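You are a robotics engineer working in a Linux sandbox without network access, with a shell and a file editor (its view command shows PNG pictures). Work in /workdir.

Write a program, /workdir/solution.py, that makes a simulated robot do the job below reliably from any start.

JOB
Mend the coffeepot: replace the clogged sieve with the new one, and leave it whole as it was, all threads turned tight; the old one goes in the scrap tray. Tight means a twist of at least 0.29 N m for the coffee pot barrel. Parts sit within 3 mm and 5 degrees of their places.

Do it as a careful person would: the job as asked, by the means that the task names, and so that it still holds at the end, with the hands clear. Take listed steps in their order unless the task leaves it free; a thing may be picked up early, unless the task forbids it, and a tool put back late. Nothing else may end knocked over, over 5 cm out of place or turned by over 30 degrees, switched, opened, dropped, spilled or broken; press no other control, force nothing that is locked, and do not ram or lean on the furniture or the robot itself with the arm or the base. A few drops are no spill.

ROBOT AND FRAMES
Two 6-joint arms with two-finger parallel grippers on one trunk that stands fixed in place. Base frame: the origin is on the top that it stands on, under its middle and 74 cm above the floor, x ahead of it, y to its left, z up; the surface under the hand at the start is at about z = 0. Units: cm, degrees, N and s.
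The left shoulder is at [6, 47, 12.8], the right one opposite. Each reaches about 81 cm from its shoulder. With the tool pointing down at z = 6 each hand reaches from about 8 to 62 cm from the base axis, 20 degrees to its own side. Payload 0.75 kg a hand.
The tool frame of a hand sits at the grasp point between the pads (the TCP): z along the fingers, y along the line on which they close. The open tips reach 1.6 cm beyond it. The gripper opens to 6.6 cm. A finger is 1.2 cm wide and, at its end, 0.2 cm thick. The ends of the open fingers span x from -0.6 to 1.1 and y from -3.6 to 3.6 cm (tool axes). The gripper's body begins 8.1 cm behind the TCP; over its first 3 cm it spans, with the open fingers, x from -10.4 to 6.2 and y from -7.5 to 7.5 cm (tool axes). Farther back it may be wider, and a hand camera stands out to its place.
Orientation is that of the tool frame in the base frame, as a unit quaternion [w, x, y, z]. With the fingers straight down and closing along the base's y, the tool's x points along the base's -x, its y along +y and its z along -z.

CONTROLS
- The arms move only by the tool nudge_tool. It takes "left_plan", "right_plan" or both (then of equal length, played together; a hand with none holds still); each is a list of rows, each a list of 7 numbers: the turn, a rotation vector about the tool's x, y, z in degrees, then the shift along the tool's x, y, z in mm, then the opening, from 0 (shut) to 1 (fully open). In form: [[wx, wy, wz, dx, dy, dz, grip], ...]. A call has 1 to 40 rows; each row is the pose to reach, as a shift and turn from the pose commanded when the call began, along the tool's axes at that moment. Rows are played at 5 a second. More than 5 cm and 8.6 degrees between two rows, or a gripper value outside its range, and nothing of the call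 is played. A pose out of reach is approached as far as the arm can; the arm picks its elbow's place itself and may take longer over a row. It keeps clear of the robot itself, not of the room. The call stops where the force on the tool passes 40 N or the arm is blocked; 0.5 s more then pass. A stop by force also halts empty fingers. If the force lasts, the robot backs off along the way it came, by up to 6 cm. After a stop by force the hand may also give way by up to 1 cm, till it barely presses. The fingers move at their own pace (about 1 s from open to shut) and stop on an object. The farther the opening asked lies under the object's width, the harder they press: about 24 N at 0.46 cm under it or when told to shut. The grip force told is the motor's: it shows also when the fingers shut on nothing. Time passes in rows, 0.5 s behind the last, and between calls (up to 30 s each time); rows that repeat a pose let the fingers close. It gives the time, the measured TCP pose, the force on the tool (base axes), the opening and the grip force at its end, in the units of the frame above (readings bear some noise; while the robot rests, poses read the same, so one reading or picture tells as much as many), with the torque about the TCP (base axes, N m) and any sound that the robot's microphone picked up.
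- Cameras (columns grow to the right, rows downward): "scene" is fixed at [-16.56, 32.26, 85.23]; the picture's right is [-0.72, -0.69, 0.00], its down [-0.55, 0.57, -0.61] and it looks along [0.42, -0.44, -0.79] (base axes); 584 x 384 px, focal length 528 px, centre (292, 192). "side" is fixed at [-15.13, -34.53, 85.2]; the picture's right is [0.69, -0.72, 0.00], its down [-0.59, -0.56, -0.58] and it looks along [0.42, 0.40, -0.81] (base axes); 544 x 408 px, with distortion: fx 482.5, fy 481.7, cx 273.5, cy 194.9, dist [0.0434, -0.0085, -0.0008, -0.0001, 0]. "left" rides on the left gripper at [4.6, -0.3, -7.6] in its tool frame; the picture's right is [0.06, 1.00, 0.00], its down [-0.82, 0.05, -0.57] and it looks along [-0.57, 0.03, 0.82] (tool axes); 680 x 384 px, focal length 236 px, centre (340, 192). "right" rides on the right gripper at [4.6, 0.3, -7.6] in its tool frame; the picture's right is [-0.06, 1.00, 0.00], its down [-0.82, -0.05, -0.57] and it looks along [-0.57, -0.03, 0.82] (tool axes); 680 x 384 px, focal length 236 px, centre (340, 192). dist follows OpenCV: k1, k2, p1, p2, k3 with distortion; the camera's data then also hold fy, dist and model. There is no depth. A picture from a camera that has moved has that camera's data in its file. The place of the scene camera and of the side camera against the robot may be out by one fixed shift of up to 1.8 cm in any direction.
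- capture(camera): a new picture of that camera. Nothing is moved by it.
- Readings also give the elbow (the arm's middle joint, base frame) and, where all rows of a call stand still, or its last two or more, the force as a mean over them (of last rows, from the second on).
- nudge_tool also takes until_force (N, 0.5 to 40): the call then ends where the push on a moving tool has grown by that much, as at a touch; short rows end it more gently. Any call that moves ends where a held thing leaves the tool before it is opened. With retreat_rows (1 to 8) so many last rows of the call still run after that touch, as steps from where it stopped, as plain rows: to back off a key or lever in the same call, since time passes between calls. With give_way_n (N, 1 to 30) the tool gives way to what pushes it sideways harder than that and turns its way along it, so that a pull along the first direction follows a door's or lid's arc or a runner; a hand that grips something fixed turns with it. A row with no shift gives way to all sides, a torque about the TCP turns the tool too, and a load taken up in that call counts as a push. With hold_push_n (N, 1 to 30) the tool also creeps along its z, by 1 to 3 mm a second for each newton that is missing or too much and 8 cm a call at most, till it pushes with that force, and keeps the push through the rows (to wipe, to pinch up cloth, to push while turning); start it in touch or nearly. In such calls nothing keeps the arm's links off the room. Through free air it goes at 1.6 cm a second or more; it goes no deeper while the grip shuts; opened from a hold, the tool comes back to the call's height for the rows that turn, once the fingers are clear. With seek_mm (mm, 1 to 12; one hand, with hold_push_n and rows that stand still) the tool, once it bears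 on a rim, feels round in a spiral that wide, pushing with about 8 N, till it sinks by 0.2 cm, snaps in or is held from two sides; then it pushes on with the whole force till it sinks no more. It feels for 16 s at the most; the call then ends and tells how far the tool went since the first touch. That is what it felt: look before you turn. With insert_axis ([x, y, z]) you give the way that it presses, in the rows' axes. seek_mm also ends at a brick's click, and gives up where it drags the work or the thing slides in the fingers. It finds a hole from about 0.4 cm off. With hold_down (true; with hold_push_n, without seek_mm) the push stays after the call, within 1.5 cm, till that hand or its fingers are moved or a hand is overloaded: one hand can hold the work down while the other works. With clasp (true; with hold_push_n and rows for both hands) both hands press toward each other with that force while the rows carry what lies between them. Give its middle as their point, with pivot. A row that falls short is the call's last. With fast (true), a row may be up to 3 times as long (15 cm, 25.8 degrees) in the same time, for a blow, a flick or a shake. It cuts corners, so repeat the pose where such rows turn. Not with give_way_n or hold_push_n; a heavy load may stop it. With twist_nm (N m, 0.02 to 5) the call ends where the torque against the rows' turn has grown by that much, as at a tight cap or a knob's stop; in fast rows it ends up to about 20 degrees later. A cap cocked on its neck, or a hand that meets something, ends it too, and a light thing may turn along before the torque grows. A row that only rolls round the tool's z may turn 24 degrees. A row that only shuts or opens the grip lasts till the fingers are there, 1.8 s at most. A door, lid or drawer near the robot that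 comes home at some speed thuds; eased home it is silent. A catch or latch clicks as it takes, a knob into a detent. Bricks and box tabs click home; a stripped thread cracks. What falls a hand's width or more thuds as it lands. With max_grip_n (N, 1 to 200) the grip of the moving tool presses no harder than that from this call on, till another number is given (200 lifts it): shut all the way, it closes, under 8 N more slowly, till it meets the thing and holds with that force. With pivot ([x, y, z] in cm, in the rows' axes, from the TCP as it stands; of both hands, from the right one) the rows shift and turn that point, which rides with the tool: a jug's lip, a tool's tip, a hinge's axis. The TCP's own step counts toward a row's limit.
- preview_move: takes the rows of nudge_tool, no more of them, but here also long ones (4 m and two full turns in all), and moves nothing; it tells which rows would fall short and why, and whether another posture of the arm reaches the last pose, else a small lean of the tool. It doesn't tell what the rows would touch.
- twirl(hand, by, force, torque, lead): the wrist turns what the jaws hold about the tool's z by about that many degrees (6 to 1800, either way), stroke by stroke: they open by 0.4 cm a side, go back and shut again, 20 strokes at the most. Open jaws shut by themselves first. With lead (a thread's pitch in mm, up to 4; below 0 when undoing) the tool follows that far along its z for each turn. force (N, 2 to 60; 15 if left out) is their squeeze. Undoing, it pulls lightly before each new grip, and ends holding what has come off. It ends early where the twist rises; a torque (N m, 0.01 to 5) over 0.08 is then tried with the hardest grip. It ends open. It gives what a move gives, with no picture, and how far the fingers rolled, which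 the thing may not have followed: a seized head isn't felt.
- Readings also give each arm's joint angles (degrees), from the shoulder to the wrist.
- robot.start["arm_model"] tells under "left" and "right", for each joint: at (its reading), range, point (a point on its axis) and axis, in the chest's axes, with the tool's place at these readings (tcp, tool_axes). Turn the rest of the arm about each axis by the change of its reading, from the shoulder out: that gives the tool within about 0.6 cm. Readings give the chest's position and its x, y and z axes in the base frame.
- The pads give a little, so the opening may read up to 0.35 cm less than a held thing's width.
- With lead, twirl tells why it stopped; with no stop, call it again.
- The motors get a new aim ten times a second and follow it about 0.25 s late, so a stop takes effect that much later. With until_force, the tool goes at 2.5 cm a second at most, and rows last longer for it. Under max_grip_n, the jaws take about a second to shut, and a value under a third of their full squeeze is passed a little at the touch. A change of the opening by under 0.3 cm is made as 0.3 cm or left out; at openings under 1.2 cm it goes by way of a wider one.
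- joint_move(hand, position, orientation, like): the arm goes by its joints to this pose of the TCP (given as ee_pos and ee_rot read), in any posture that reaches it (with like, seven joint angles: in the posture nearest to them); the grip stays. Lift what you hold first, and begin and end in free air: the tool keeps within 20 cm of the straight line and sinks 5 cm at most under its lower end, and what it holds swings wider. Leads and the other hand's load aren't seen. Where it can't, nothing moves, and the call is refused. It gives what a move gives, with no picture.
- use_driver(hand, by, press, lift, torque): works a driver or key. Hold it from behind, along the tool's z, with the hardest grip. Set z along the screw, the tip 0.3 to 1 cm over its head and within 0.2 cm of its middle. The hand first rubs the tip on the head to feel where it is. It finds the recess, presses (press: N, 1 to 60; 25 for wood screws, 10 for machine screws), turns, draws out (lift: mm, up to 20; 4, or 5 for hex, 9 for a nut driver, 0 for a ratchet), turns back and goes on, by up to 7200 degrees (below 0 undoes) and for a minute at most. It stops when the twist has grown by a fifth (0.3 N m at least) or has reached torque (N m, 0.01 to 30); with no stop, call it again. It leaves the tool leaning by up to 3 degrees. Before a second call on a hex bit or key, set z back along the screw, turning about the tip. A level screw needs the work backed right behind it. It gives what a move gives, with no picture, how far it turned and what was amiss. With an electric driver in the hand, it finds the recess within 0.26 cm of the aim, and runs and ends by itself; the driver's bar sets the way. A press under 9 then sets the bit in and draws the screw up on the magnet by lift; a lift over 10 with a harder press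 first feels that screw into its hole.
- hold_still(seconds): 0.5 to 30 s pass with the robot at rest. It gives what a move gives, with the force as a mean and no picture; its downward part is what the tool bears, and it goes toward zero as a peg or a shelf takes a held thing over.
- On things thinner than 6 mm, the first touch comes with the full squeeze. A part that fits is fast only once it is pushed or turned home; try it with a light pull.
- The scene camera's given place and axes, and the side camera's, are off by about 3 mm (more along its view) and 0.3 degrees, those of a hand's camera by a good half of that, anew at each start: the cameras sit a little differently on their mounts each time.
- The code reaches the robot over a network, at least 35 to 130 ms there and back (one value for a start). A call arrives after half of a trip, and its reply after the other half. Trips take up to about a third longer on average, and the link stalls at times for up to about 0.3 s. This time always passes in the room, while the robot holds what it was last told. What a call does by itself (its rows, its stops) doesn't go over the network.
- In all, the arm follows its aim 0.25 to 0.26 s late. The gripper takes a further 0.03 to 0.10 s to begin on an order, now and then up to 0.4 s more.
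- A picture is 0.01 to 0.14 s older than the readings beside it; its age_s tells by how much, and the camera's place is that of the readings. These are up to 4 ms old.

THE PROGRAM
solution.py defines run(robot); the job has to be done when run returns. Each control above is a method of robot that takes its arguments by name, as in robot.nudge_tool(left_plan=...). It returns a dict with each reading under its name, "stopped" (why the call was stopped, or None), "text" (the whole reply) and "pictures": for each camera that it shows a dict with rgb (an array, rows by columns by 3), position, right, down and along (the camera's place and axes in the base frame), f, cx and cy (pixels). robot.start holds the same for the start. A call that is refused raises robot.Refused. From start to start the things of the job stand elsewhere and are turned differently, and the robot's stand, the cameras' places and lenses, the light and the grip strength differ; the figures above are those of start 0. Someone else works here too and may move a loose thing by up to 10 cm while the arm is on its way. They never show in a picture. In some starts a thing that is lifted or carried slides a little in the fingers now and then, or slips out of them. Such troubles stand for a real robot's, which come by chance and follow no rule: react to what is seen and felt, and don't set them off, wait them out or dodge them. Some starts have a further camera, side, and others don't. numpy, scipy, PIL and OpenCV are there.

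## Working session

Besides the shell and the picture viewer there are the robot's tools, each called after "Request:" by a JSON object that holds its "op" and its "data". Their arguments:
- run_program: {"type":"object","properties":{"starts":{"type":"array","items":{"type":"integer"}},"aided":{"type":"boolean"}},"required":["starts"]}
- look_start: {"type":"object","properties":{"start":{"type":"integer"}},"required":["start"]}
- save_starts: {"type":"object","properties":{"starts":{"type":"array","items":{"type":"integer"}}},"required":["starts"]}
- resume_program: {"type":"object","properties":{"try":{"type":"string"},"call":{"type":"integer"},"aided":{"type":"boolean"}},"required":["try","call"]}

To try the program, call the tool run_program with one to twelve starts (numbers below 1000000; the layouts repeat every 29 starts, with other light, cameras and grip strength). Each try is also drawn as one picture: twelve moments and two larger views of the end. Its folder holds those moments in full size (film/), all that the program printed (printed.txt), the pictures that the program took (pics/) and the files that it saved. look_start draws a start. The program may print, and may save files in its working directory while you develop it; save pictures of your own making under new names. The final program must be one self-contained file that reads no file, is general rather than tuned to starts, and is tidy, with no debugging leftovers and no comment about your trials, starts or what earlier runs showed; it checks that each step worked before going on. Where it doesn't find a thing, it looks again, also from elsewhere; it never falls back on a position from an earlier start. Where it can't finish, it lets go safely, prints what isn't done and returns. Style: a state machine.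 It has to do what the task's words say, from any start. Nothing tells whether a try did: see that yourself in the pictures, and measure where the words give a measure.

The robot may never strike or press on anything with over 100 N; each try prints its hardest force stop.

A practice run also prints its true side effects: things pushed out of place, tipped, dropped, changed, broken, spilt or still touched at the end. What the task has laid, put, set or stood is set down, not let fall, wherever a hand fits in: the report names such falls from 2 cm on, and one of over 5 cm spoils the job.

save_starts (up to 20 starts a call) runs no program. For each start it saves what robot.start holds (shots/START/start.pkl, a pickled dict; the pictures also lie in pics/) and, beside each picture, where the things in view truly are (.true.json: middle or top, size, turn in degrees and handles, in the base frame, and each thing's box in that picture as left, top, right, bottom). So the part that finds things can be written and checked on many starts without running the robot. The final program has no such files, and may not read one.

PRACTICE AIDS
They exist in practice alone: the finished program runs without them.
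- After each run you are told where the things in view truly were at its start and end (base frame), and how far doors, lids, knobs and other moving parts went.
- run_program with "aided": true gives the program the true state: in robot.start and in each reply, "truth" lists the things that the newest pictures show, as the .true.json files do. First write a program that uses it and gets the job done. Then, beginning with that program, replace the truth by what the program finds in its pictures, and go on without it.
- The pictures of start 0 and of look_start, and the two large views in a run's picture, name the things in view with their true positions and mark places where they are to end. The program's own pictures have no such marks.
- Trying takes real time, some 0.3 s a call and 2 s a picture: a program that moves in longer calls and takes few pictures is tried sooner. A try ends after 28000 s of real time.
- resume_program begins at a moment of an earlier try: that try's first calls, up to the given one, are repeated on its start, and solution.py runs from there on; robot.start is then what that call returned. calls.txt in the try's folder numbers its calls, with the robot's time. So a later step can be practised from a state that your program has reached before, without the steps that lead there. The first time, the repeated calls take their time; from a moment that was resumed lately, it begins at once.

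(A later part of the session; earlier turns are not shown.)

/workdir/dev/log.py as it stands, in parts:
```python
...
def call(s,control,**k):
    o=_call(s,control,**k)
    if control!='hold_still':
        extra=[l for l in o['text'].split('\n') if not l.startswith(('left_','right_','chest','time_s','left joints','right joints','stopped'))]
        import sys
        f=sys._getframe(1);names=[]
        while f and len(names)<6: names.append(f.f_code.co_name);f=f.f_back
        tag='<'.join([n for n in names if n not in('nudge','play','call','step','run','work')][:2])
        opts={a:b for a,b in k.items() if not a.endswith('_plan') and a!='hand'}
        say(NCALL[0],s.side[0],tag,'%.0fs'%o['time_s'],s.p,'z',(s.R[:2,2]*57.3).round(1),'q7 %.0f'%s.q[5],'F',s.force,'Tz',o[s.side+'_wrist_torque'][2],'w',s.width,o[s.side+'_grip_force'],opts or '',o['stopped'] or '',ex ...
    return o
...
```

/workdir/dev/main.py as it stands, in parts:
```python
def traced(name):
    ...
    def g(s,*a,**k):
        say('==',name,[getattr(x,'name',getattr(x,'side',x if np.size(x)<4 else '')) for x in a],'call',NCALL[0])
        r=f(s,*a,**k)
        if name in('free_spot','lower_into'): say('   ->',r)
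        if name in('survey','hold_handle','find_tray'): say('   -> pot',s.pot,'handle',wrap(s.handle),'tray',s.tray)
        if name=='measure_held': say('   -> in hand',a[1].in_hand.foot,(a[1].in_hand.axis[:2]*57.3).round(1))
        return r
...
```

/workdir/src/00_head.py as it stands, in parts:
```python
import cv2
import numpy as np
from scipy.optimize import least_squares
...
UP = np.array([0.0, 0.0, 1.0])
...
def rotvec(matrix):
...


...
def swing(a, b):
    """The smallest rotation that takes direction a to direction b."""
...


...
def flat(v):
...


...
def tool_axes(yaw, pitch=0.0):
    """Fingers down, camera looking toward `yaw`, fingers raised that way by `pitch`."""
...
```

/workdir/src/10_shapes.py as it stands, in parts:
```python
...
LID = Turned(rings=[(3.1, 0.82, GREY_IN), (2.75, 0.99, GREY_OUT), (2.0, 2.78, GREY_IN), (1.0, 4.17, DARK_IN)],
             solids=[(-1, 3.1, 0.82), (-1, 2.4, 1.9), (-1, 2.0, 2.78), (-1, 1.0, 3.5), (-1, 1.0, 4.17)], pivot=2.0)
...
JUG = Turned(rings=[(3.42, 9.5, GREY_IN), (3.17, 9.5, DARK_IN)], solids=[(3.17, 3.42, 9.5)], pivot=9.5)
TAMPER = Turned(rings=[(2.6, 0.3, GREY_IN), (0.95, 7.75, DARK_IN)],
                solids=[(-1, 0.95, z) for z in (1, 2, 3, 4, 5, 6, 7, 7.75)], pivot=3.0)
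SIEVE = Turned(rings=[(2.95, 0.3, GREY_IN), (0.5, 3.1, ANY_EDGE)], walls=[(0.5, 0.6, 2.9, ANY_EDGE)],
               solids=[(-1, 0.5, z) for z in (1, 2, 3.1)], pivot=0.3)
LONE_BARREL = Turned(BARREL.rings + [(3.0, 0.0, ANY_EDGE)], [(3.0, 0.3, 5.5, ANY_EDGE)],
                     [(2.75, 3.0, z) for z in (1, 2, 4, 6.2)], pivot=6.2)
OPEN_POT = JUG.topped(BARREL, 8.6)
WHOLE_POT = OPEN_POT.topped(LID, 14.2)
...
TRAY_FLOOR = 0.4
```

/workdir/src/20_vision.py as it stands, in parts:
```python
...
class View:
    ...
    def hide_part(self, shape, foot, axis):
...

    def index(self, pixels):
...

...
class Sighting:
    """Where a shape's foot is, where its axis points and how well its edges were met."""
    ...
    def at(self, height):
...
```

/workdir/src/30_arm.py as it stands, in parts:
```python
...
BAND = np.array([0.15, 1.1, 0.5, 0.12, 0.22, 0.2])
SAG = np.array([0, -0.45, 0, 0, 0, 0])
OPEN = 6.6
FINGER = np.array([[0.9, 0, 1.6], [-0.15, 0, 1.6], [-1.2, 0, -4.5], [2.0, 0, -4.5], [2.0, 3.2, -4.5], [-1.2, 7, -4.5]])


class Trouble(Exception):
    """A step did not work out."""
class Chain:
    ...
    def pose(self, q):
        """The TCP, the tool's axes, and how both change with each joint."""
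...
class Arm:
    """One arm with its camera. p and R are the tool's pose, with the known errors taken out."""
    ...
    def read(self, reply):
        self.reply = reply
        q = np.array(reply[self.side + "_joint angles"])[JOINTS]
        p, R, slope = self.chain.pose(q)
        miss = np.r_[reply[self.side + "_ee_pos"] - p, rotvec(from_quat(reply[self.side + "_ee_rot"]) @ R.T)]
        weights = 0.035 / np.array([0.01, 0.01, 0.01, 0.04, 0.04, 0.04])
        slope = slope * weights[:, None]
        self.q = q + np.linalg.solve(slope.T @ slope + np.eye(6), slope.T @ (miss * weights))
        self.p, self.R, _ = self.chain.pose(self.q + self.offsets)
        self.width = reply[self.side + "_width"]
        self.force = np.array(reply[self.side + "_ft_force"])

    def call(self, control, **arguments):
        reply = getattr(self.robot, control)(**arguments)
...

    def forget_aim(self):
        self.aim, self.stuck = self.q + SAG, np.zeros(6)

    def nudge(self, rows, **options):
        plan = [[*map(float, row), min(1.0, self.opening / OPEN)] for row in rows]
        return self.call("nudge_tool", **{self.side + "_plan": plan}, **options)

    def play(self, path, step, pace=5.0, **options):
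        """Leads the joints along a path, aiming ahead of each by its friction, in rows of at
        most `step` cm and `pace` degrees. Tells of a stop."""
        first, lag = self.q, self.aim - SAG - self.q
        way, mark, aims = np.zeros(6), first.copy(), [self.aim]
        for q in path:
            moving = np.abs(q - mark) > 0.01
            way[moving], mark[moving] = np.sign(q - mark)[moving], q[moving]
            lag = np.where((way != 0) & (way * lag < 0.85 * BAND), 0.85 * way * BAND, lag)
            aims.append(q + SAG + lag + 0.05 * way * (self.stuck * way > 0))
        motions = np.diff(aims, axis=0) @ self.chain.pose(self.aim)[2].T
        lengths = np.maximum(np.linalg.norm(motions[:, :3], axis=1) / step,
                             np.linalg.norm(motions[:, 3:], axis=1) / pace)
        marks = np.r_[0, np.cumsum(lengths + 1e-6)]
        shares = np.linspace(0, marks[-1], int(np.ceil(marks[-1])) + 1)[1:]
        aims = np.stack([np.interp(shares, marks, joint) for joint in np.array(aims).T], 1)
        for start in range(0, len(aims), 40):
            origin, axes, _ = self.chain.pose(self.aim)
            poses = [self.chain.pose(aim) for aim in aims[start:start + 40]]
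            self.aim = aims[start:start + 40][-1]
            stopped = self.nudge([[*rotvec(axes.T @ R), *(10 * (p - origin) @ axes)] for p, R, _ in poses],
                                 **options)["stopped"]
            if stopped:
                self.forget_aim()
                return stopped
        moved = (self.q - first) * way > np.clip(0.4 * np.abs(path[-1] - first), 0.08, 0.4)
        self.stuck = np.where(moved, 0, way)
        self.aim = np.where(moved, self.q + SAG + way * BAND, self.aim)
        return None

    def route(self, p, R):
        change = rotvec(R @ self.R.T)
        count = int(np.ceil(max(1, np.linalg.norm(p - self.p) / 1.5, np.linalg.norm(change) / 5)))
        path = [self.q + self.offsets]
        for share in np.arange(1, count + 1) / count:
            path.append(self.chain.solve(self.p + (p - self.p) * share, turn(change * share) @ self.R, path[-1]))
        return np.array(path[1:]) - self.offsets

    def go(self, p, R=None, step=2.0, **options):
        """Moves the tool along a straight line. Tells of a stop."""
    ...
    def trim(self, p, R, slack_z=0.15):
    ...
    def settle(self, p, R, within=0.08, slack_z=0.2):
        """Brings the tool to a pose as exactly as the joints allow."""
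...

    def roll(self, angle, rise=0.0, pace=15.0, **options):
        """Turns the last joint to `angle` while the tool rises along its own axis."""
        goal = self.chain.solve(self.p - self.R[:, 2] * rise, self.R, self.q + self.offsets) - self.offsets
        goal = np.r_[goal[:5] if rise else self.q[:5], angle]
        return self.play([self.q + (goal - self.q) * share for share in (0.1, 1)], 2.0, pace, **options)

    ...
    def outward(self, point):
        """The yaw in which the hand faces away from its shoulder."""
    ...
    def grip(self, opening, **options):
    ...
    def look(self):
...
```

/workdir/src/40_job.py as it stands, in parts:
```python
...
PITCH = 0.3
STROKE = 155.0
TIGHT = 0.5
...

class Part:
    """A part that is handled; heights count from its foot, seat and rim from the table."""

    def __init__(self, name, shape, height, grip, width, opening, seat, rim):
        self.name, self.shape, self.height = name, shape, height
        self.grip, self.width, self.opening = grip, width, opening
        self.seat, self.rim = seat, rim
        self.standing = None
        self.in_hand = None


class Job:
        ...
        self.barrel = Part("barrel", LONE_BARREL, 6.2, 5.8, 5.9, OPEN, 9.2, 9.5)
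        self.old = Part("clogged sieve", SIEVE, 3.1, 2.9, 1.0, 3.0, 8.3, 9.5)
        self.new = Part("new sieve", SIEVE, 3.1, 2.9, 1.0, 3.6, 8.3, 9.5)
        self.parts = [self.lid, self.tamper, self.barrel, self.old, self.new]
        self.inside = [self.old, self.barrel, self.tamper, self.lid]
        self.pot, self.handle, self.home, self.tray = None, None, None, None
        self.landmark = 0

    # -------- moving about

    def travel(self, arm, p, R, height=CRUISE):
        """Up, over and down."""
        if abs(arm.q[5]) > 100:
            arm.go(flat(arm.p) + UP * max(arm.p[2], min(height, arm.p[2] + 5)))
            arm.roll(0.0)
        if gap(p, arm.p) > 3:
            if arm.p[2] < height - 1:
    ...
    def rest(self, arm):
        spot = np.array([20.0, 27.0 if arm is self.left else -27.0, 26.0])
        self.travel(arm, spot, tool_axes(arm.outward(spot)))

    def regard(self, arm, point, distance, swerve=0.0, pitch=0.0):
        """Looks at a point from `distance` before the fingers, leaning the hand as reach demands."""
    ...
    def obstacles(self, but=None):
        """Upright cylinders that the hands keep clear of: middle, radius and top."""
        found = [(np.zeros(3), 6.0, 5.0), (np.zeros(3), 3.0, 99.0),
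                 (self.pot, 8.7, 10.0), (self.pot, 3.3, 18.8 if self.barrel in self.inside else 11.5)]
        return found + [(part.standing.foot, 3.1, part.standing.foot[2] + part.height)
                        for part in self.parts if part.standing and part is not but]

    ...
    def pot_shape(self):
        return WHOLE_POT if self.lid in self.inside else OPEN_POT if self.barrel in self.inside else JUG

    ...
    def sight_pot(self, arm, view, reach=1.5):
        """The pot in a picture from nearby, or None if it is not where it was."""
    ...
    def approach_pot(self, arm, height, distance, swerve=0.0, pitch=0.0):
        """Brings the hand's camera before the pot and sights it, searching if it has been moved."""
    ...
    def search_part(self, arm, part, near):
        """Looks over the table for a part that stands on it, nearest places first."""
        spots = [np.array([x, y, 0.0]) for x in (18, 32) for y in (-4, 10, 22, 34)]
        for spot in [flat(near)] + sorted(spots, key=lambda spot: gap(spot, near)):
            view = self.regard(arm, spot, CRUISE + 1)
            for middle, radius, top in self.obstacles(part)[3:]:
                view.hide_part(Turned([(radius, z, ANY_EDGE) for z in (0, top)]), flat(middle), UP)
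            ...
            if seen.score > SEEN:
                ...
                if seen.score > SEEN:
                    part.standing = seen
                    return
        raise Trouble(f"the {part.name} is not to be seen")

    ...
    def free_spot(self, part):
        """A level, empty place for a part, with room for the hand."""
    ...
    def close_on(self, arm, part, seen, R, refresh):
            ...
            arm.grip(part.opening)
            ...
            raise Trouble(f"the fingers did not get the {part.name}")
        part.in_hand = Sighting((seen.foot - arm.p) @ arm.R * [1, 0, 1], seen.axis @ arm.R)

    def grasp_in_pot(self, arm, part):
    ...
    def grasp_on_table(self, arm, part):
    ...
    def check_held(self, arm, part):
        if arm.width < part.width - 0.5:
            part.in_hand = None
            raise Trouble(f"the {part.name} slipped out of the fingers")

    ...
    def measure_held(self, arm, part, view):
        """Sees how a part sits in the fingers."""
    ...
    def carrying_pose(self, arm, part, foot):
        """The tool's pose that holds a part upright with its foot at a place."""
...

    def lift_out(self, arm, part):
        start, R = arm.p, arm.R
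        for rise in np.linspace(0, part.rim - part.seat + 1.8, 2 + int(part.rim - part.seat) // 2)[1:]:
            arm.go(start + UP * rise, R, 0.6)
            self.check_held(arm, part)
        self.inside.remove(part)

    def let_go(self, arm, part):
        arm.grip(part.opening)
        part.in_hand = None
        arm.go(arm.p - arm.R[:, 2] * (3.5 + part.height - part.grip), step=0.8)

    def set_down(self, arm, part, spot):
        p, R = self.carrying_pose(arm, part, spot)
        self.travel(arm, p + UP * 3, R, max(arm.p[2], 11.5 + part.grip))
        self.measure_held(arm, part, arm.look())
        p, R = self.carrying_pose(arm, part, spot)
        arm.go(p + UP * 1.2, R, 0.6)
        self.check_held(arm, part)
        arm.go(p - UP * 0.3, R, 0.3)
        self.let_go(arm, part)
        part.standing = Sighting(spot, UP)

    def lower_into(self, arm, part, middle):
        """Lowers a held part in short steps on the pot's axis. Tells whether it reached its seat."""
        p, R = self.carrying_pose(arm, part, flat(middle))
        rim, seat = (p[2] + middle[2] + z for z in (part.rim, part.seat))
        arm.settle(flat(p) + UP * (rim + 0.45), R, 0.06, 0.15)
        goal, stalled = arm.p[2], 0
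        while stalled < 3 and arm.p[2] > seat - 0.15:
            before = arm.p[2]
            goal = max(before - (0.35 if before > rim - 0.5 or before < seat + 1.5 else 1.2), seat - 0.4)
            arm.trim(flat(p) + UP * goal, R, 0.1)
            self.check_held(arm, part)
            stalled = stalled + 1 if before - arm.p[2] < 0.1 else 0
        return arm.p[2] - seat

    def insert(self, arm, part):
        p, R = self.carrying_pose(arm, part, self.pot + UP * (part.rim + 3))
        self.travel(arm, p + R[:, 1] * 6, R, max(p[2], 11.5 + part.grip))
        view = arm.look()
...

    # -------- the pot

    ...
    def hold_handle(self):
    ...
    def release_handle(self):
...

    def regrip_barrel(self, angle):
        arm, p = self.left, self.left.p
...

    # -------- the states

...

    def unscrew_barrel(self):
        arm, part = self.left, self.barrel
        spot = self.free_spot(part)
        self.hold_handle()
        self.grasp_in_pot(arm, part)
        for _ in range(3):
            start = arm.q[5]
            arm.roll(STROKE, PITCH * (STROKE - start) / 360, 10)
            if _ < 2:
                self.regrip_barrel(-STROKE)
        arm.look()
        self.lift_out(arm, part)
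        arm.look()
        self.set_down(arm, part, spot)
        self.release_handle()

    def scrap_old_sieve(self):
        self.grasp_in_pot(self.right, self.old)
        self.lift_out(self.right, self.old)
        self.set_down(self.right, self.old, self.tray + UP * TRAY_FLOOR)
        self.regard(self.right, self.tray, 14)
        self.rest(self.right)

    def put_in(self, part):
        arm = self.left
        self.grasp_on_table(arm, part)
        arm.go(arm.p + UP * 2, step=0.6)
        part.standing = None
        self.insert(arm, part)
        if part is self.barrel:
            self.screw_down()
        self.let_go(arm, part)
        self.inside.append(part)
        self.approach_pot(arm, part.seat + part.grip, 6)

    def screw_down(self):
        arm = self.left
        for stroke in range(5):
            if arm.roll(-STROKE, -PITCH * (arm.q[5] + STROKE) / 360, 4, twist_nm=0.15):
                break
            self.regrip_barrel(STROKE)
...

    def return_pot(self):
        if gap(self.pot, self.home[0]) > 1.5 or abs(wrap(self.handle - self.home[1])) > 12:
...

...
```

View /workdir/runs/022_start0/film.png

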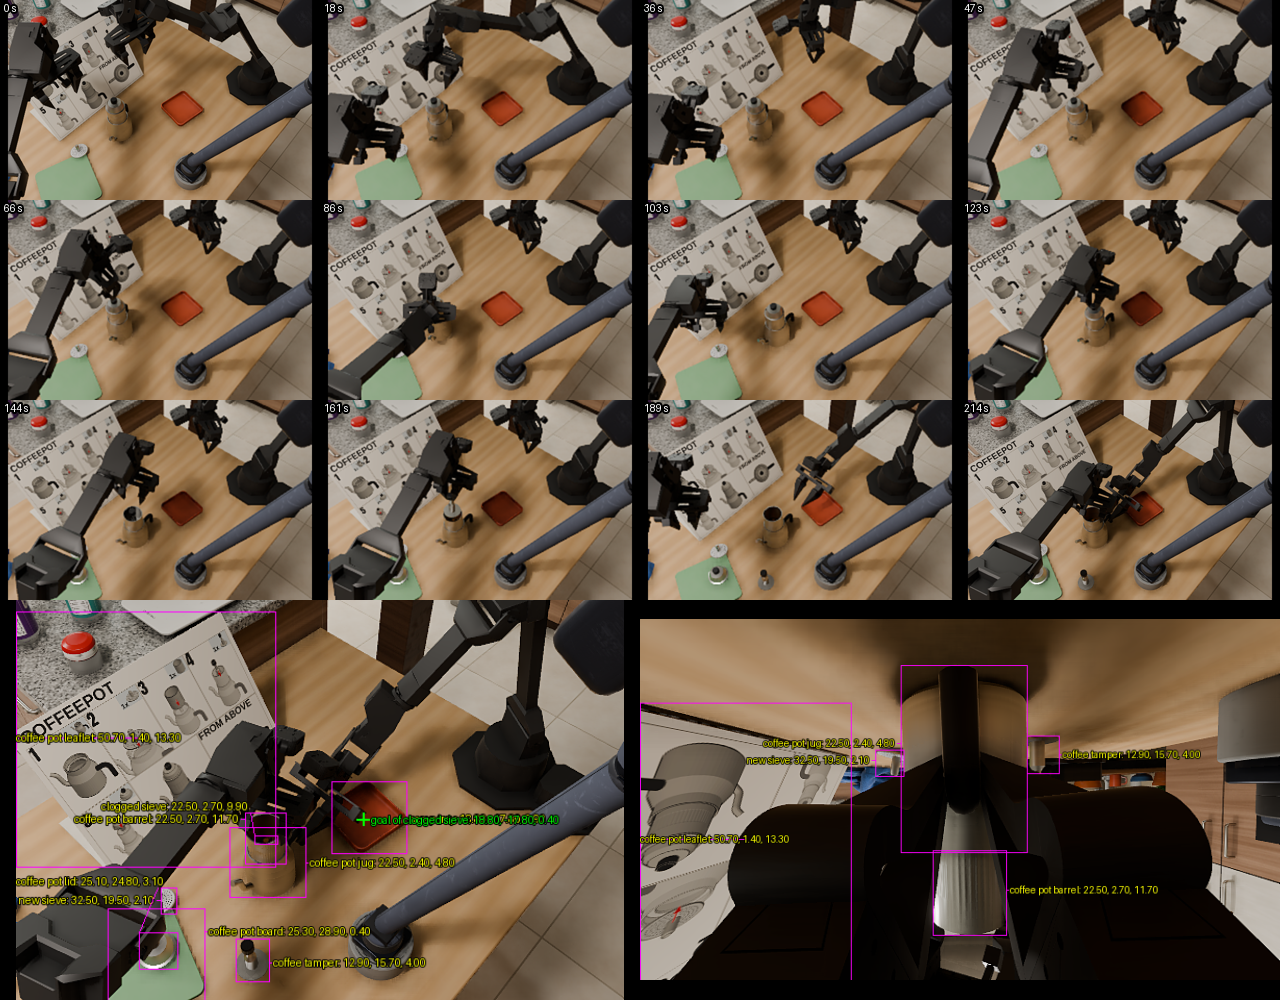

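```bash
cd /workdir && sed -i 's|PITCH \* (STROKE - start) / 360, 10)|PITCH * (STROKE - start) / 360, 8)|' src/40_job.py && python3 - <<'E'
s=open('dev/main.py').read()
s=s.replace("[getattr(x,'name',getattr(x,'side',x if np.size(x)<4 else '')) for x in a]","[getattr(x,'name',getattr(x,'side',x if isinstance(x,(float,np.ndarray)) and np.size(x)<4 else '')) for x in a]")
open('dev/main.py','w').write(s)
E
./mk log main
```

```text
(no output)
```

Request:
{"op": "run_program", "data": {"starts": [0], "aided": true}}

```text
start 0: the program ran to its end; ended at 296 s after 196 calls; force stops 0; side effects: pasado sieve old is still touched; picture: runs/023_start0/film.png
truly, at the start (base frame, cm): coffee pot jug middle [28.5, 4.3, 4.8], turned -59.0 degrees; new sieve middle [32.5, 19.5, 2.1], turned 23.0 degrees; coffee pot lid middle [28.3, 4.5, 16.5], turned -59.0 degrees; coffee pot barrel middle [28.3, 4.5, 11.7], turned -59.0 degrees; pasado scrap top [18.8, -17.8, 0.4], turned -98.0 degrees; coffee pot leaflet middle [50.7, 1.4, 13.3], turned -88.0 degrees; coffee pot board middle [25.3, 28.9, 0.4], turned -107.0 degrees; scrap tray middle [18.8, -17.8, 0.9], turned -98.0 degrees; blue school t-shirt middle [45.0, 47.4, 3.2], its own corners (two of the hem, then the upper outer ends) [[37.1, 46.9, 0.1], [44.3, 47.8, 0.1], [50.0, 37.6, 0.1], [39.5, 55.1, 0.1]], the middle of its top edge [53.4, 45.2, 0.5], 20% lying open
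truly, at the end (base frame, cm): coffee pot jug middle [22.3, 2.1, 4.8], turned -88.0 degrees; new sieve middle [32.5, 19.5, 2.1], turned 23.0 degrees; coffee tamper middle [8.9, 12.2, 4.0], turned -105.0 degrees; coffee pot lid middle [25.0, 24.7, 3.1], turned -73.0 degrees; coffee pot barrel middle [16.8, 17.2, 3.1], turned 167.0 degrees; clogged sieve middle [22.0, 3.8, 10.2], turned -139.0 degrees; pasado scrap top [18.8, -17.8, 0.4], turned -98.0 degrees; coffee pot board middle [25.3, 28.9, 0.4], turned -107.0 degrees; scrap tray middle [18.8, -17.8, 0.9], turned -98.0 degrees; coffee pot leaflet middle [50.7, 1.4, 13.3], turned -88.0 degrees; blue school t-shirt middle [45.0, 47.4, 3.2], its own corners (two of the hem, then the upper outer ends) [[37.1, 46.9, 0.1], [44.3, 47.8, 0.1], [50.0, 37.6, 0.1], [39.5, 55.1, 0.1]], the middle of its top edge [53.4, 45.2, 0.5], 20% lying open
FAILED Trouble('the fingers do not pass the clogged sieve')
```

```bash
cd /workdir && W=210 ./o 023 '1,/== unscrew/d' 'new lid'
```

```text
== free_spot ['barrel'] call 120
121 l go<travel 171s [ 9.13 11.89 29.99] z [-0.4 -0.2] q7 -2 F [-1.5  9.  -7.2] Tz 0.02 w 3.85 0.1   
122 l go<travel 174s [25.91 24.74 29.76] z [-0.5  0.2] q7 -3 F [-5.8  5.8 -7.4] Tz 0.02 w 3.85 0.0   
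124 PIC l jug[22.3,1.9,4.8] y-88 t0 tam[8.9,12.2,4.0] y-105 t0 bar[22.3,2.2,11.7] y-88 t0
   -> [16.4 18.2  0. ]
== hold_handle [] call 124
125 r go<travel 179s [22.17 -7.35 21.67] z [ 0.  32.2] q7 -40 F [-3.5 -8.4 -3. ] Tz 0.08 w 6.59 0.0   
127 PIC r jug[22.3,1.9,4.8] y-88 t0 tam[8.9,12.2,4.0] y-105 t0 bar[22.3,2.2,11.7] y-88 t0
    fit OPEN_POT [22.6   1.93 -0.54] ax [0.3 0.9] top [22.67  2.15 14.25] sc 0.47 d [ 0.57  0.09 -0.55] 3.0
128 r go<hold_handle 184s [ 22.62 -10.59  10.22] z [-0.3 48.8] q7 -131 F [0.2 2.2 4.8] Tz -0.17 w 6.59 0.1   
129 r grip<hold_handle 185s [ 22.6  -10.67  10.13] z [-0.1 48.9] q7 -132 F [2.  1.1 4.5] Tz 0.07 w 3.59 0.0   
130 r go<settle 186s [22.65 -8.27  8.5 ] z [-0.1 48.8] q7 -137 F [-4.4 -8.2  2.3] Tz 0.22 w 3.59 0.1   
132 PIC r jug[22.3,1.9,4.8] y-88 t0 tam[8.9,12.2,4.0] y-105 t0 bar[22.3,2.2,11.7] y-88 t0
    fit Handle [22.76  1.63 -0.82] ax [ 0. -0.] top [22.76  1.63 -0.82] sc 0.68 d [ 0.09 -0.52 -0.82] 1.2
133 r go<settle 189s [22.73 -5.61  5.39] z [ 0.2 48.4] q7 -146 F [-4.8 -7.6  3.6] Tz -0.01 w 3.59 0.1   
134 r trim<settle 190s [22.75 -5.42  5.51] z [ 0.2 48.5] q7 -146 F [-4.4 -7.5  1.4] Tz 0.09 w 3.59 0.1   
135 r grip<hold_handle 191s [22.75 -5.31  5.59] z [ 0.2 48.6] q7 -146 F [-4.2 -8.   2.9] Tz -0.06 w 1.11 24.2   
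   -> pot [22.67  2.15  0.  ] handle -90.0 tray [ 18.8 -18.2   0. ]
136 l go<travel 195s [22.76  2.02 22.67] z [-0.   0.8] q7 -2 F [-4.2 12.4 -5. ] Tz 0.03 w 3.85 0.0   
137 l go<travel 195s [22.64  2.14 21.28] z [-0.2  0.5] q7 -2 F [  5.9 -16.    5.7] Tz 0.03 w 3.85 0.1   
139 PIC l jug[22.3,2.0,4.8] y-88 t0 tam[8.9,12.2,4.0] y-105 t0 bar[22.3,2.3,11.7] y-88 t0 old[22.3,2.3,9.9] y-88 t0
    fit OPEN_POT [22.09  2.06 -0.3 ] ax [0.2 0.1] top [22.13  2.09 14.5 ] sc 0.77 d [-0.54 -0.06 -0.3 ] 3.0
    dq [ 0.01 -0.27  0.1   1.22 -0.53  2.21] -> [22.08  2.12 -0.25] [0.1 0.1]
== close_on ['left', 'barrel', '', '', ''] call 139
140 l grip<close_on 198s [22.63  2.26 21.23] z [-0.3  0.2] q7 -2 F [  5.  -16.    5.2] Tz 0.03 w 6.59 0.0   
141 l go<settle 200s [22.36  2.22 17.32] z [-0.2 -0.1] q7 -2 F [  7.1 -15.1   3.8] Tz -0.01 w 6.59 0.2   
142 l trim<settle 200s [22.09  2.17 17.34] z [0.2 0.1] q7 -2 F [  5.5 -11.9   1.3] Tz -0.03 w 6.59 0.0   
144 PIC l jug[22.4,2.0,4.8] y-88 t0 tam[8.9,12.2,4.0] y-105 t0 bar[22.3,2.3,11.7] y-88 t0 old[22.3,2.3,9.9] y-88 t0
    fit OPEN_POT [22.11  2.15 -0.2 ] ax [0.2 0.3] top [22.14  2.22 14.6 ] sc 0.63 d [ 0.02  0.07 -0.2 ] 1.0
145 l trim<settle 203s [22.06  2.28 16.86] z [ 0.2 -0.1] q7 -2 F [  5.1 -14.8   3.5] Tz 0.04 w 6.59 0.0   
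146 l trim<settle 204s [22.07  2.28 16.88] z [ 0.2 -0.2] q7 -2 F [ 0.3 -3.3 -1.8] Tz 0.05 w 6.59 0.1   
147 l trim<settle 204s [22.15  2.17 16.9 ] z [ 0.6 -0.5] q7 -2 F [ 3.1 -9.6  0.8] Tz 0.0 w 6.59 0.0   
148 l trim<close_on 206s [22.23  2.12 16.14] z [ 0.3 -1. ] q7 -2 F [  3.4 -12.    3.4] Tz 0.06 w 6.59 0.1   
149 l go<close_on 207s [22.23  2.37 14.6 ] z [ 0.2 -0.4] q7 -3 F [ 1.6 -1.8  4. ] Tz 0.03 w 6.59 0.0   
150 l trim<settle 208s [22.05  2.28 13.86] z [-0.   0.4] q7 -3 F [-1.5  5.5  0.1] Tz -0.01 w 6.59 0.1   
151 l trim<settle 209s [22.13  2.04 14.33] z [0.1 0.2] q7 -3 F [-3.5 12.5 -4. ] Tz -0.05 w 6.59 0.2   
152 l trim<settle 210s [22.13  2.02 14.37] z [0.1 0.2] q7 -3 F [-3.2  8.  -1. ] Tz -0.01 w 6.59 0.0   
153 l trim<settle 211s [22.15  2.18 14.38] z [0.  0.6] q7 -3 F [-2.7  4.8 -0.5] Tz -0.03 w 6.59 0.1   
154 l grip<close_on 212s [22.16  2.29 14.37] z [-0.1  0.9] q7 -3 F [-1.2  2.8  1.7] Tz 0.01 w 5.88 24.0   
155 l roll<unscrew_barrel 217s [22.02  2.22 14.51] z [-0.4  1. ] q7 155 F [ 1.  -5.  -6.4] Tz -0.07 w 5.88 24.4   
156 l grip<regrip_barrel 218s [22.02  2.23 14.57] z [-0.4  0.9] q7 155 F [ 2.  -6.8 -1.7] Tz -0.08 w 6.59 0.1   
157 l roll<regrip_barrel 223s [22.16  2.3  14.84] z [-0.1  1. ] q7 -154 F [ 2.5 -6.9 -0.6] Tz 0.01 w 6.59 0.0   
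158 l grip<regrip_barrel 225s [22.11  2.29 14.85] z [-0.2  0.9] q7 -155 F [  3.8 -12.7   1.8] Tz 0.01 w 5.92 24.0   
159 l roll<unscrew_barrel 233s [22.02  2.29 15.16] z [-0.3  0.8] q7 154 F [-1.7  2.9 -9.6] Tz -0.08 w 5.92 23.8   
160 l grip<regrip_barrel 234s [22.07  2.35 15.36] z [-0.1  1. ] q7 155 F [-1.4  4.4 -4.9] Tz -0.03 w 6.59 0.1   
161 l roll<regrip_barrel 239s [22.22  2.32 15.46] z [0.  0.6] q7 -154 F [  3.7 -11.4   2.5] Tz 0.01 w 6.59 0.1   
162 l grip<regrip_barrel 241s [22.17  2.29 15.46] z [-0.   0.5] q7 -155 F [  4.4 -12.7   2.9] Tz 0.04 w 5.85 24.6   
163 l roll<unscrew_barrel 249s [22.12  2.32 15.96] z [0.1 0.6] q7 155 F [-2.   6.3 -4.6] Tz -0.01 w 5.85 23.6   
165 PIC l jug[22.3,2.2,4.8] y-88 t0 tam[8.9,12.2,4.0] y-105 t0 bar[22.4,2.5,12.6] y-33 t1 old[22.3,2.4,9.9] y-88 t0
166 l go<lift_out 252s [22.08  2.39 17.83] z [-0.  1.] q7 155 F [-2.5  5.8 -5.7] Tz 0.0 w 5.85 24.3   
168 PIC l jug[22.3,2.2,4.8] y-88 t0 tam[8.9,12.2,4.0] y-105 t0 bar[22.3,2.6,14.5] y-33 t1 old[22.3,2.4,9.9] y-88 t0
== set_down ['left', 'barrel', array([16.4, 18.2,  0. ])] call 168
169 l go<travel 254s [22.1   2.37 17.92] z [0.  0.8] q7 155 F [-0.5  0.5 -3.1] Tz -0.02 w 5.85 24.4   
170 l roll<travel 257s [22.2   2.35 18.04] z [0.1 0.6] q7 0 F [-2.1  7.4 -6.2] Tz -0.03 w 5.85 24.0   
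171 l go<travel 259s [16.09 18.27 17.86] z [-0.1  0.5] q7 -2 F [ 3.5 -8.   1.5] Tz 0.0 w 5.85 23.0   
172 l go<travel 261s [16.53 18.42  8.72] z [-0.3  1.6] q7 -2 F [ 0.  -1.1  2.5] Tz 0.05 w 5.85 23.3   
174 PIC l jug[22.3,2.2,4.8] y-88 t0 tam[8.9,12.2,4.0] y-105 t0 bar[16.9,17.7,5.4] y169 t14 old[22.0,3.9,10.1] y-151 t87
== measure_held ['left', 'barrel', ''] call 174
    fit LONE_BARREL [16.8  17.77  2.85] ax [-3.4  7.5] top [16.43 18.59  8.99] sc 0.33 d [-0.14  0.24  0.09] 0.7
   -> in hand [-0.86  0.02  5.79] [ 9.8 -0.4]
175 l go<set_down 263s [16.59 17.96  7.05] z [-3.5  8.9] q7 -3 F [-2.4  7.8 -1.8] Tz -0.03 w 5.85 23.1   
176 l go<set_down 265s [16.69 17.36  6.35] z [-2.9  7. ] q7 -3 F [  3.8 -10.9  21.1] Tz -0.04 w 5.85 24.0   
177 l grip<let_go 266s [16.33 18.05  5.45] z [-3.9  8.7] q7 -3 F [ 0.9 -0.7  2.9] Tz -0.06 w 6.59 0.0   
178 l go<let_go 268s [16.41 17.88  9.08] z [-4.1  9.4] q7 -3 F [-1.1  1.  -5.8] Tz 0.02 w 6.59 0.0   
== release_handle [] call 178
179 r grip<release_handle 270s [22.87 -5.14  5.44] z [ 0.4 48.5] q7 -146 F [ 2.1 -0.4  0.2] Tz 0.18 w 3.59 0.1   
180 r go<release_handle 272s [ 22.76 -10.94   9.47] z [ 0.3 48.7] q7 -134 F [ 5.7  7.3 -3.7] Tz -0.24 w 3.59 0.2   
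181 r go<release_handle 274s [ 22.62 -11.15  17.36] z [ 0.5 48.8] q7 -102 F [-0.8  1.5 -7.5] Tz -0.27 w 3.59 0.1   
182 r grip<release_handle 275s [ 22.65 -11.2   17.51] z [ 0.3 48.7] q7 -101 F [ 0.7  2.4 -5.4] Tz -0.1 w 6.59 0.1   
== scrap_old_sieve [] call 182
183 r go<travel 276s [ 22.67 -11.17  22.45] z [ 0.2 48.6] q7 -84 F [-0.6  2.5 -7. ] Tz -0.21 w 6.59 0.2   
184 r roll<travel 278s [ 22.77 -11.12  22.72] z [ 0.3 48.6] q7 -0 F [ 1.9  1.3 -3.1] Tz 0.22 w 6.59 0.0   
185 r go<travel 284s [22.45  2.41 22.5 ] z [-0.4 -0.8] q7 -2 F [ -5.7 -17.5  -9.2] Tz -0.01 w 6.59 0.0   
186 r go<travel 285s [22.04  2.16 17.78] z [-0.  -0.5] q7 -2 F [ 7.6 21.9  5.5] Tz 0.06 w 6.59 0.2   
188 PIC r jug[22.3,2.1,4.8] y-88 t0 tam[8.9,12.2,4.0] y-105 t0 bar[16.8,17.2,3.1] y167 t0 old[22.0,4.0,10.1] y-153 t87
    fit JUG [22.5   2.42 -0.26] ax [ 0.9 -1.8] top [22.64  2.12  9.24] sc 0.51 d [ 0.5  -0.11 -0.26] 3.0
    dq [ 0.    0.22  0.04 -1.93  0.94  1.73] -> [22.52  2.35 -0.21] [ 0.8 -1.8]
== close_on ['right', 'clogged sieve', '', '', ''] call 188
189 r grip<close_on 288s [22.03  2.05 17.78] z [ 0.1 -0.5] q7 -2 F [ 5.8 16.1  3.8] Tz 0.0 w 3.0 0.0   
190 r go<settle 289s [22.75  2.48 15.42] z [-0.2  0.9] q7 -3 F [ 1.5  3.1 18.8] Tz 0.32 w 3.0 0.0   
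191 r trim<settle 291s [22.84  2.39 14.7 ] z [0.3 0.7] q7 -2 F [ 0.9 -0.7 21.5] Tz 0.45 w 3.0 0.1   
192 r trim<settle 292s [22.82  2.36 14.48] z [0.4 0.5] q7 -2 F [ -1.9 -10.4  17.9] Tz 0.37 w 2.96 0.0   
194 PIC r jug[22.3,2.1,4.8] y-88 t0 tam[8.9,12.2,4.0] y-105 t0 bar[16.8,17.2,3.1] y167 t0 old[22.0,4.0,10.1] y-153 t87
    fit JUG [22.37  2.61 -0.3 ] ax [ 1.6 -3.1] top [22.64  2.09  9.19] sc 0.52 d [-0.01  0.03 -0.31] 1.0
195 r go<close_on 295s [23.05  2.64 12.65] z [0.6 1.5] q7 -2 F [  0.6 -12.1  30.7] Tz 0.5 w 2.92 0.2   
196 r go<close_on 296s [22.9   2.3  12.73] z [-0.5 -1.8] q7 -2 F [ -6.7 -32.4   8.2] Tz 0.52 w 2.92 0.1   
Traceback (most recent call last):
  File "solution.py", line 1165, in run
    try: Job(Spy(robot)).work()
         ~~~~~~~~~~~~~~~~~~~~^^
  File "solution.py", line 1092, in work
    self.scrap_old_sieve()
    ~~~~~~~~~~~~~~~~~~~~^^
  File "solution.py", line 1157, in g
    r=f(s,*a,**k)
  File "solution.py", line 1051, in scrap_old_sieve
    self.grasp_in_pot(self.right, self.old)
    ~~~~~~~~~~~~~~~~~^^^^^^^^^^^^^^^^^^^^^^
  File "solution.py", line 855, in grasp_in_pot
    self.close_on(arm, part, Sighting(seen.at(seat), UP), tool_axes(arm.outward(self.pot)), refresh)
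    ~~~~~~~~~~~~~^^^^^^^^^^^^^^^^^^^^^^^^^^^^^^^^^^^^^^^^^^^^^^^^^^^^^^^^^^^^^^^^^^^^^^^^^^^^^^^^^^^
  File "solution.py", line 1157, in g
    r=f(s,*a,**k)
  File "solution.py", line 836, in close_on
    raise Trouble(f"the fingers do not pass the {part.name}")
<run_path>.Trouble: the fingers do not pass the clogged sieve
```

View /workdir/runs/023_start0/film.png

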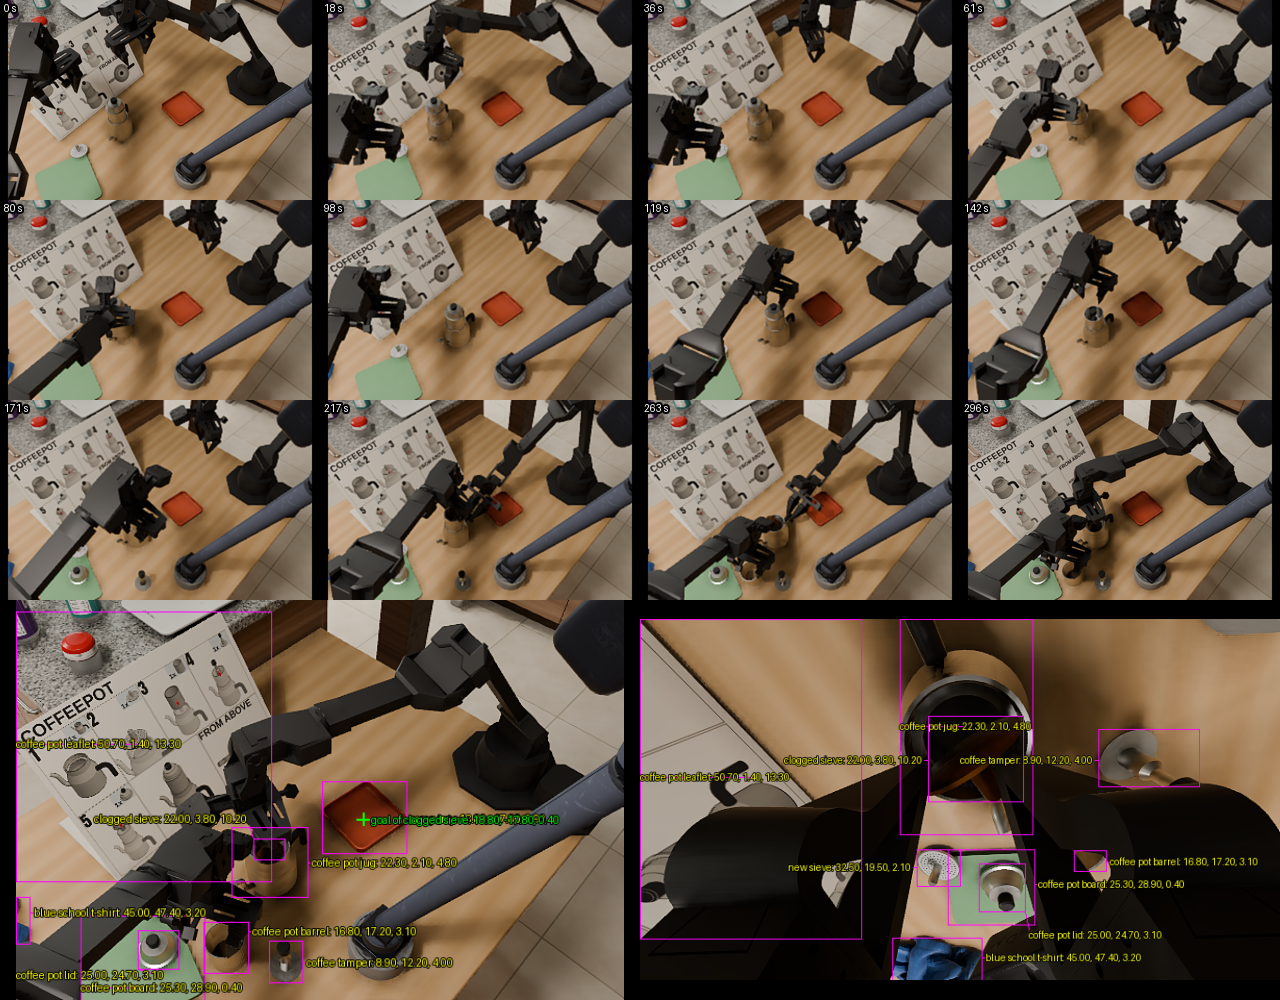

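```bash
cd /workdir && cp -r src src_v1 && python3 - <<'E'
s=open('src/00_head.py').read()
s=s.replace("import cv2\n","from enum import Enum, auto\n\nimport cv2\n")
open('src/00_head.py','w').write(s)

s=open('src/30_arm.py').read()
a=s.index("    def forget_aim(self):");b=s.index("    def route(self")
s=s[:a]+'''    def nudge(self, rows, **options):
        """Plays rows. A stop that no option asked for is trouble."""
        plan = [[*map(float, row), min(1.0, self.opening / OPEN)] for row in rows]
        stopped = self.call("nudge_tool", **{self.side + "_plan": plan}, **options)["stopped"]
        if stopped:
            self.aim, self.stuck = self.q + SAG, np.zeros(6)
            if not options:
                raise Trouble(f"the {self.side} arm was stopped: {stopped}")
        return stopped

    def steer(self, aims, **options):
        """Commands a row for each set of joint angles. Tells of a stop."""
        for start in range(0, len(aims), 40):
            origin, axes, _ = self.chain.pose(self.aim)
            poses = [self.chain.pose(aim) for aim in aims[start:start + 40]]
            self.aim = aims[start:start + 40][-1]
            stopped = self.nudge([[*rotvec(axes.T @ R), *(10 * (p - origin) @ axes)] for p, R, _ in poses], **options)
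            if stopped:
                return stopped
        return None

    def play(self, path, step, pace=5.0, **options):
        """Leads the joints along a path, aiming ahead of each by its friction, in rows of at
        most `step` cm and `pace` degrees. Tells of a stop."""
        first, lag = self.q, self.aim - SAG - self.q
        way, mark, aims = np.zeros(6), first.copy(), [self.aim]
        for q in path:
            moving = np.abs(q - mark) > 0.01
            way[moving], mark[moving] = np.sign(q - mark)[moving], q[moving]
            lag = np.where((way != 0) & (way * lag < 0.85 * BAND), 0.85 * way * BAND, lag)
            aims.append(q + SAG + lag + 0.05 * way * (self.stuck * way > 0))
        motions = np.array([self.chain.pose(a)[2] @ (b - a) for a, b in zip(aims, aims[1:])])
        lengths = np.maximum(np.linalg.norm(motions[:, :3], axis=1) / step,
                             np.linalg.norm(motions[:, 3:], axis=1) / pace)
        marks = np.r_[0, np.cumsum(lengths + 1e-6)]
        shares = np.linspace(0, marks[-1], int(np.ceil(marks[-1])) + 1)[1:]
        stopped = self.steer(np.stack([np.interp(shares, marks, joint) for joint in np.array(aims).T], 1), **options)
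        if not stopped:
            moved = (self.q - first) * way > np.clip(0.4 * np.abs(path[-1] - first), 0.08, 0.4)
            self.stuck = np.where(moved, 0, way)
            lag = np.clip(self.aim - SAG - self.q, -2 * BAND, 2 * BAND)
            self.aim = np.where(moved, self.q + SAG + way * BAND, self.aim)
        return stopped

    def ease(self):
        """Takes the pressure off whatever the tool bears on."""
        self.stuck = np.zeros(6)
        self.steer([self.q + SAG + np.clip(self.aim - SAG - self.q, -0.5 * BAND, 0.5 * BAND)])

'''.replace("            lag = np.clip(self.aim - SAG - self.q, -2 * BAND, 2 * BAND)\n","")+s[b:]
s=s.replace('''    def roll(self, angle''','''    def descend(self, p, R, stride=0.35):
        """Comes down to p in short steps, and ends at a touch. Tells how far it stayed above p."""
        for _ in range(int((self.p[2] - p[2]) / stride) + 6):
            if self.p[2] < p[2] + 0.1 or self.force[2] > TOUCH:
                break
            self.trim(flat(p) + UP * max(self.p[2] - stride, p[2] - 0.1), R, 0.1)
        return self.p[2] - p[2]

    def roll(self, angle''')
s=s.replace("OPEN = 6.6\n","OPEN = 6.6\nTOUCH = 11.0\n")
s=s.replace('''        self.force = np.array(reply[self.side + "_ft_force"])
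''','''        self.force = np.array(reply[self.side + "_ft_force"])
        self.twist = reply[self.side + "_wrist_torque"][2]
''')
open('src/30_arm.py','w').write(s)

s=open('src/40_job.py').read()
a=s.index("class Part:");b=s.index("    # -------- moving about")
s=s[:a]+'''class Place(Enum):
    POT = auto()
    HAND = auto()
    TABLE = auto()
    UNKNOWN = auto()


class Part:
    """A part that is handled. Its height and grip count from its foot. In the pot, the foot rests at
    `seat`, enters its bore at `rim`, and is above all that lies under it at `clear`."""

    def __init__(self, name, shape, height, grip, width, opening, seat, rim, clear):
        self.name, self.shape, self.height = name, shape, height
        self.grip, self.width, self.opening = grip, width, opening
        self.seat, self.rim, self.clear = seat, rim, clear
        self.place = Place.POT
        self.standing = None
        self.in_hand = None


class Job:
    def __init__(self, robot):
        self.left, self.right = Arm(robot, "left"), Arm(robot, "right")
        self.left.arms = self.right.arms = [self.left, self.right]
        self.lid = Part("lid", LID, 4.6, 4.95, 1.9, 4.4, 14.2, 14.8, 16.5)
        self.tamper = Part("tamper", TAMPER, 7.9, 7.6, 1.9, 3.8, 8.6, 14.8, 14.8)
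        self.barrel = Part("barrel", LONE_BARREL, 6.2, 5.5, 5.9, OPEN, 9.2, 9.5, 11.4)
        self.old = Part("clogged sieve", SIEVE, 3.1, 2.9, 1.0, 3.0, 8.3, 9.5, 9.5)
        self.new = Part("new sieve", SIEVE, 3.1, 2.9, 1.0, 3.0, 8.3, 9.5, 9.5)
        self.new.place = Place.UNKNOWN
        self.parts = [self.lid, self.tamper, self.barrel, self.old, self.new]
        self.pot, self.handle, self.home, self.tray = None, None, None, None
        self.landmark = 0

'''+s[b:]
s=s.replace('''        self.travel(arm, spot, tool_axes(arm.outward(spot)))
''','''        if np.linalg.norm(arm.p - spot) > 3:
            self.travel(arm, spot, tool_axes(arm.outward(spot)))
''')
s=s.replace("18.8 if self.barrel in self.inside else 11.5","18.8 if self.barrel.place is Place.POT else 11.5")
s=s.replace("for part in self.parts if part.standing and part is not but]","for part in self.parts if part.place is Place.TABLE and part is not but]")
s=s.replace("return WHOLE_POT if self.lid in self.inside else OPEN_POT if self.barrel in self.inside else JUG",
"return WHOLE_POT if self.lid.place is Place.POT else OPEN_POT if self.barrel.place is Place.POT else JUG")
s=s.replace("                    part.standing = seen\n","                    part.place, part.standing = Place.TABLE, seen\n")
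s=s.replace('''        part.in_hand = Sighting((seen.foot - arm.p) @ arm.R * [1, 0, 1], seen.axis @ arm.R)
''','''        part.place, part.in_hand = Place.HAND, Sighting((seen.foot - arm.p) @ arm.R * [1, 0, 1], seen.axis @ arm.R)
''')
s=s.replace('''            part.in_hand = None
            raise Trouble(f"the {part.name} slipped''','''            part.place = Place.UNKNOWN
            raise Trouble(f"the {part.name} slipped''')
a=s.index("    def lift_out(self");b=s.index("    # -------- the pot")
s=s[:a]+'''    def lift_out(self, arm, part):
        start, R = arm.p, arm.R
        for rise in np.linspace(0, part.clear - part.seat + 1.8, 2 + int(part.clear - part.seat) // 2)[1:]:
            arm.go(start + UP * rise, R, 0.6)
            self.check_held(arm, part)

    def let_go(self, arm, part, place):
        arm.ease()
        arm.grip(part.opening)
        part.place = place
        arm.go(arm.p - arm.R[:, 2] * (3.5 + part.height - part.grip), step=0.8)

    def set_down(self, arm, part, spot):
        p, R = self.carrying_pose(arm, part, spot)
        self.travel(arm, p + UP * 3, R, max(arm.p[2], 11.5 + part.grip))
        self.measure_held(arm, part, arm.look())
        p, R = self.carrying_pose(arm, part, spot)
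        arm.go(p + UP * 1.0, R, 0.6)
        arm.descend(p - UP * 0.9, R)
        self.check_held(arm, part)
        part.standing = Sighting(flat(self.held(arm, part).foot) + UP * spot[2], UP)
        self.let_go(arm, part, Place.TABLE)

    def lower_into(self, arm, part, middle):
        """Lowers a held part on the pot's axis. Tells how far it stayed above its seat."""
        p, R = self.carrying_pose(arm, part, middle)
        arm.settle(p + UP * (part.rim + 0.5), R, 0.06, 0.15)
        for height, stride in ((max(part.rim - 0.6, part.seat), 0.35), (part.seat + 1.0, 1.0), (part.seat - 0.4, 0.35)):
            arm.descend(p + UP * height, R, stride)
            self.check_held(arm, part)
        return arm.p[2] - p[2] - part.seat

    def insert(self, arm, part):
        p, R = self.carrying_pose(arm, part, self.pot + UP * (part.clear + 2))
        self.travel(arm, p + R[:, 1] * 6, R, p[2])
        view = arm.look()
        self.measure_held(arm, part, view)
        held = self.held(arm, part)
        view.hide_part(part.shape, held.foot, held.axis)
        seen = self.sight_pot(arm, view, 2.0)
        if seen is None:
            raise Trouble("the pot is no longer where it was")
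        middle = seen.at(part.rim) - UP * part.rim
        arm.go(*self.carrying_pose(arm, part, middle + UP * (part.clear + 1.5)), 1.0)
        arm.look()
        short = self.lower_into(arm, part, middle)
        arm.look()
        if short > 0.35:
            raise Trouble(f"the {part.name} does not go in")

'''+s[b:]
a=s.index("    def regrip_barrel(self");b=s.index("    # -------- the states")
s=s[:a]+'''    def regrip_barrel(self, angle, p):
        arm = self.left
        arm.grip(OPEN)
        arm.roll(angle)
        arm.settle(p, swing(arm.R[:, 2], -UP) @ arm.R, 0.15, 0.25)
        arm.grip(0.0)

'''+s[b:]
a=s.index("    def unscrew_barrel(self");b=s.index("    def return_pot")
s=s[:a]+'''    def unscrew_barrel(self):
        arm, part = self.left, self.barrel
        spot = self.free_spot(part)
        self.hold_handle()
        self.grasp_in_pot(arm, part)
        start, turned = arm.p, 0.0
        for stroke, end in enumerate((STROKE, STROKE, STROKE, 0.0)):
            if stroke:
                self.regrip_barrel(-STROKE, start + UP * min(0.6, PITCH * turned / 360))
            sweep = end - arm.q[5]
            arm.roll(end, PITCH * sweep / 360 * (turned < 600), 8)
            turned += sweep
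        arm.look()
        self.lift_out(arm, part)
        arm.look()
        self.set_down(arm, part, spot)
        self.rest(arm)
        self.release_handle()

    def scrap_old_sieve(self):
        self.grasp_in_pot(self.right, self.old)
        self.lift_out(self.right, self.old)
        self.set_down(self.right, self.old, self.tray + UP * TRAY_FLOOR)
        self.regard(self.right, self.tray, 14)
        self.rest(self.right)

    def put_in(self, part):
        arm = self.left
        self.grasp_on_table(arm, part)
        arm.go(arm.p + UP * 2, step=0.6)
        self.insert(arm, part)
        if part is self.barrel:
            self.screw_down()
        self.let_go(arm, part, Place.POT)
        self.approach_pot(arm, part.seat + part.grip, 6)

    def screw_down(self):
        arm = self.left
        start, turned = arm.p, 0.0
        arm.ease()
        arm.roll(40.0, 0, 8)
        for stroke in range(5):
            sweep = arm.q[5] + STROKE
            if arm.roll(-STROKE, -PITCH * sweep / 360, 4, twist_nm=0.15):
                break
            turned += sweep
            self.regrip_barrel(STROKE, start - UP * min(0.6, PITCH * turned / 360))
        for _ in range(12):
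            arm.steer([arm.aim - [0, 0, 0, 0, 0, 1.5]] * 2)
            if arm.twist >= TIGHT:
                break

'''+s[b:]
open('src/40_job.py','w').write(s)
E
sed -i "s/('nudge','play','call'/('nudge','play','steer','call'/" dev/log.py; ./mk log main
```

```text
(no output)
```

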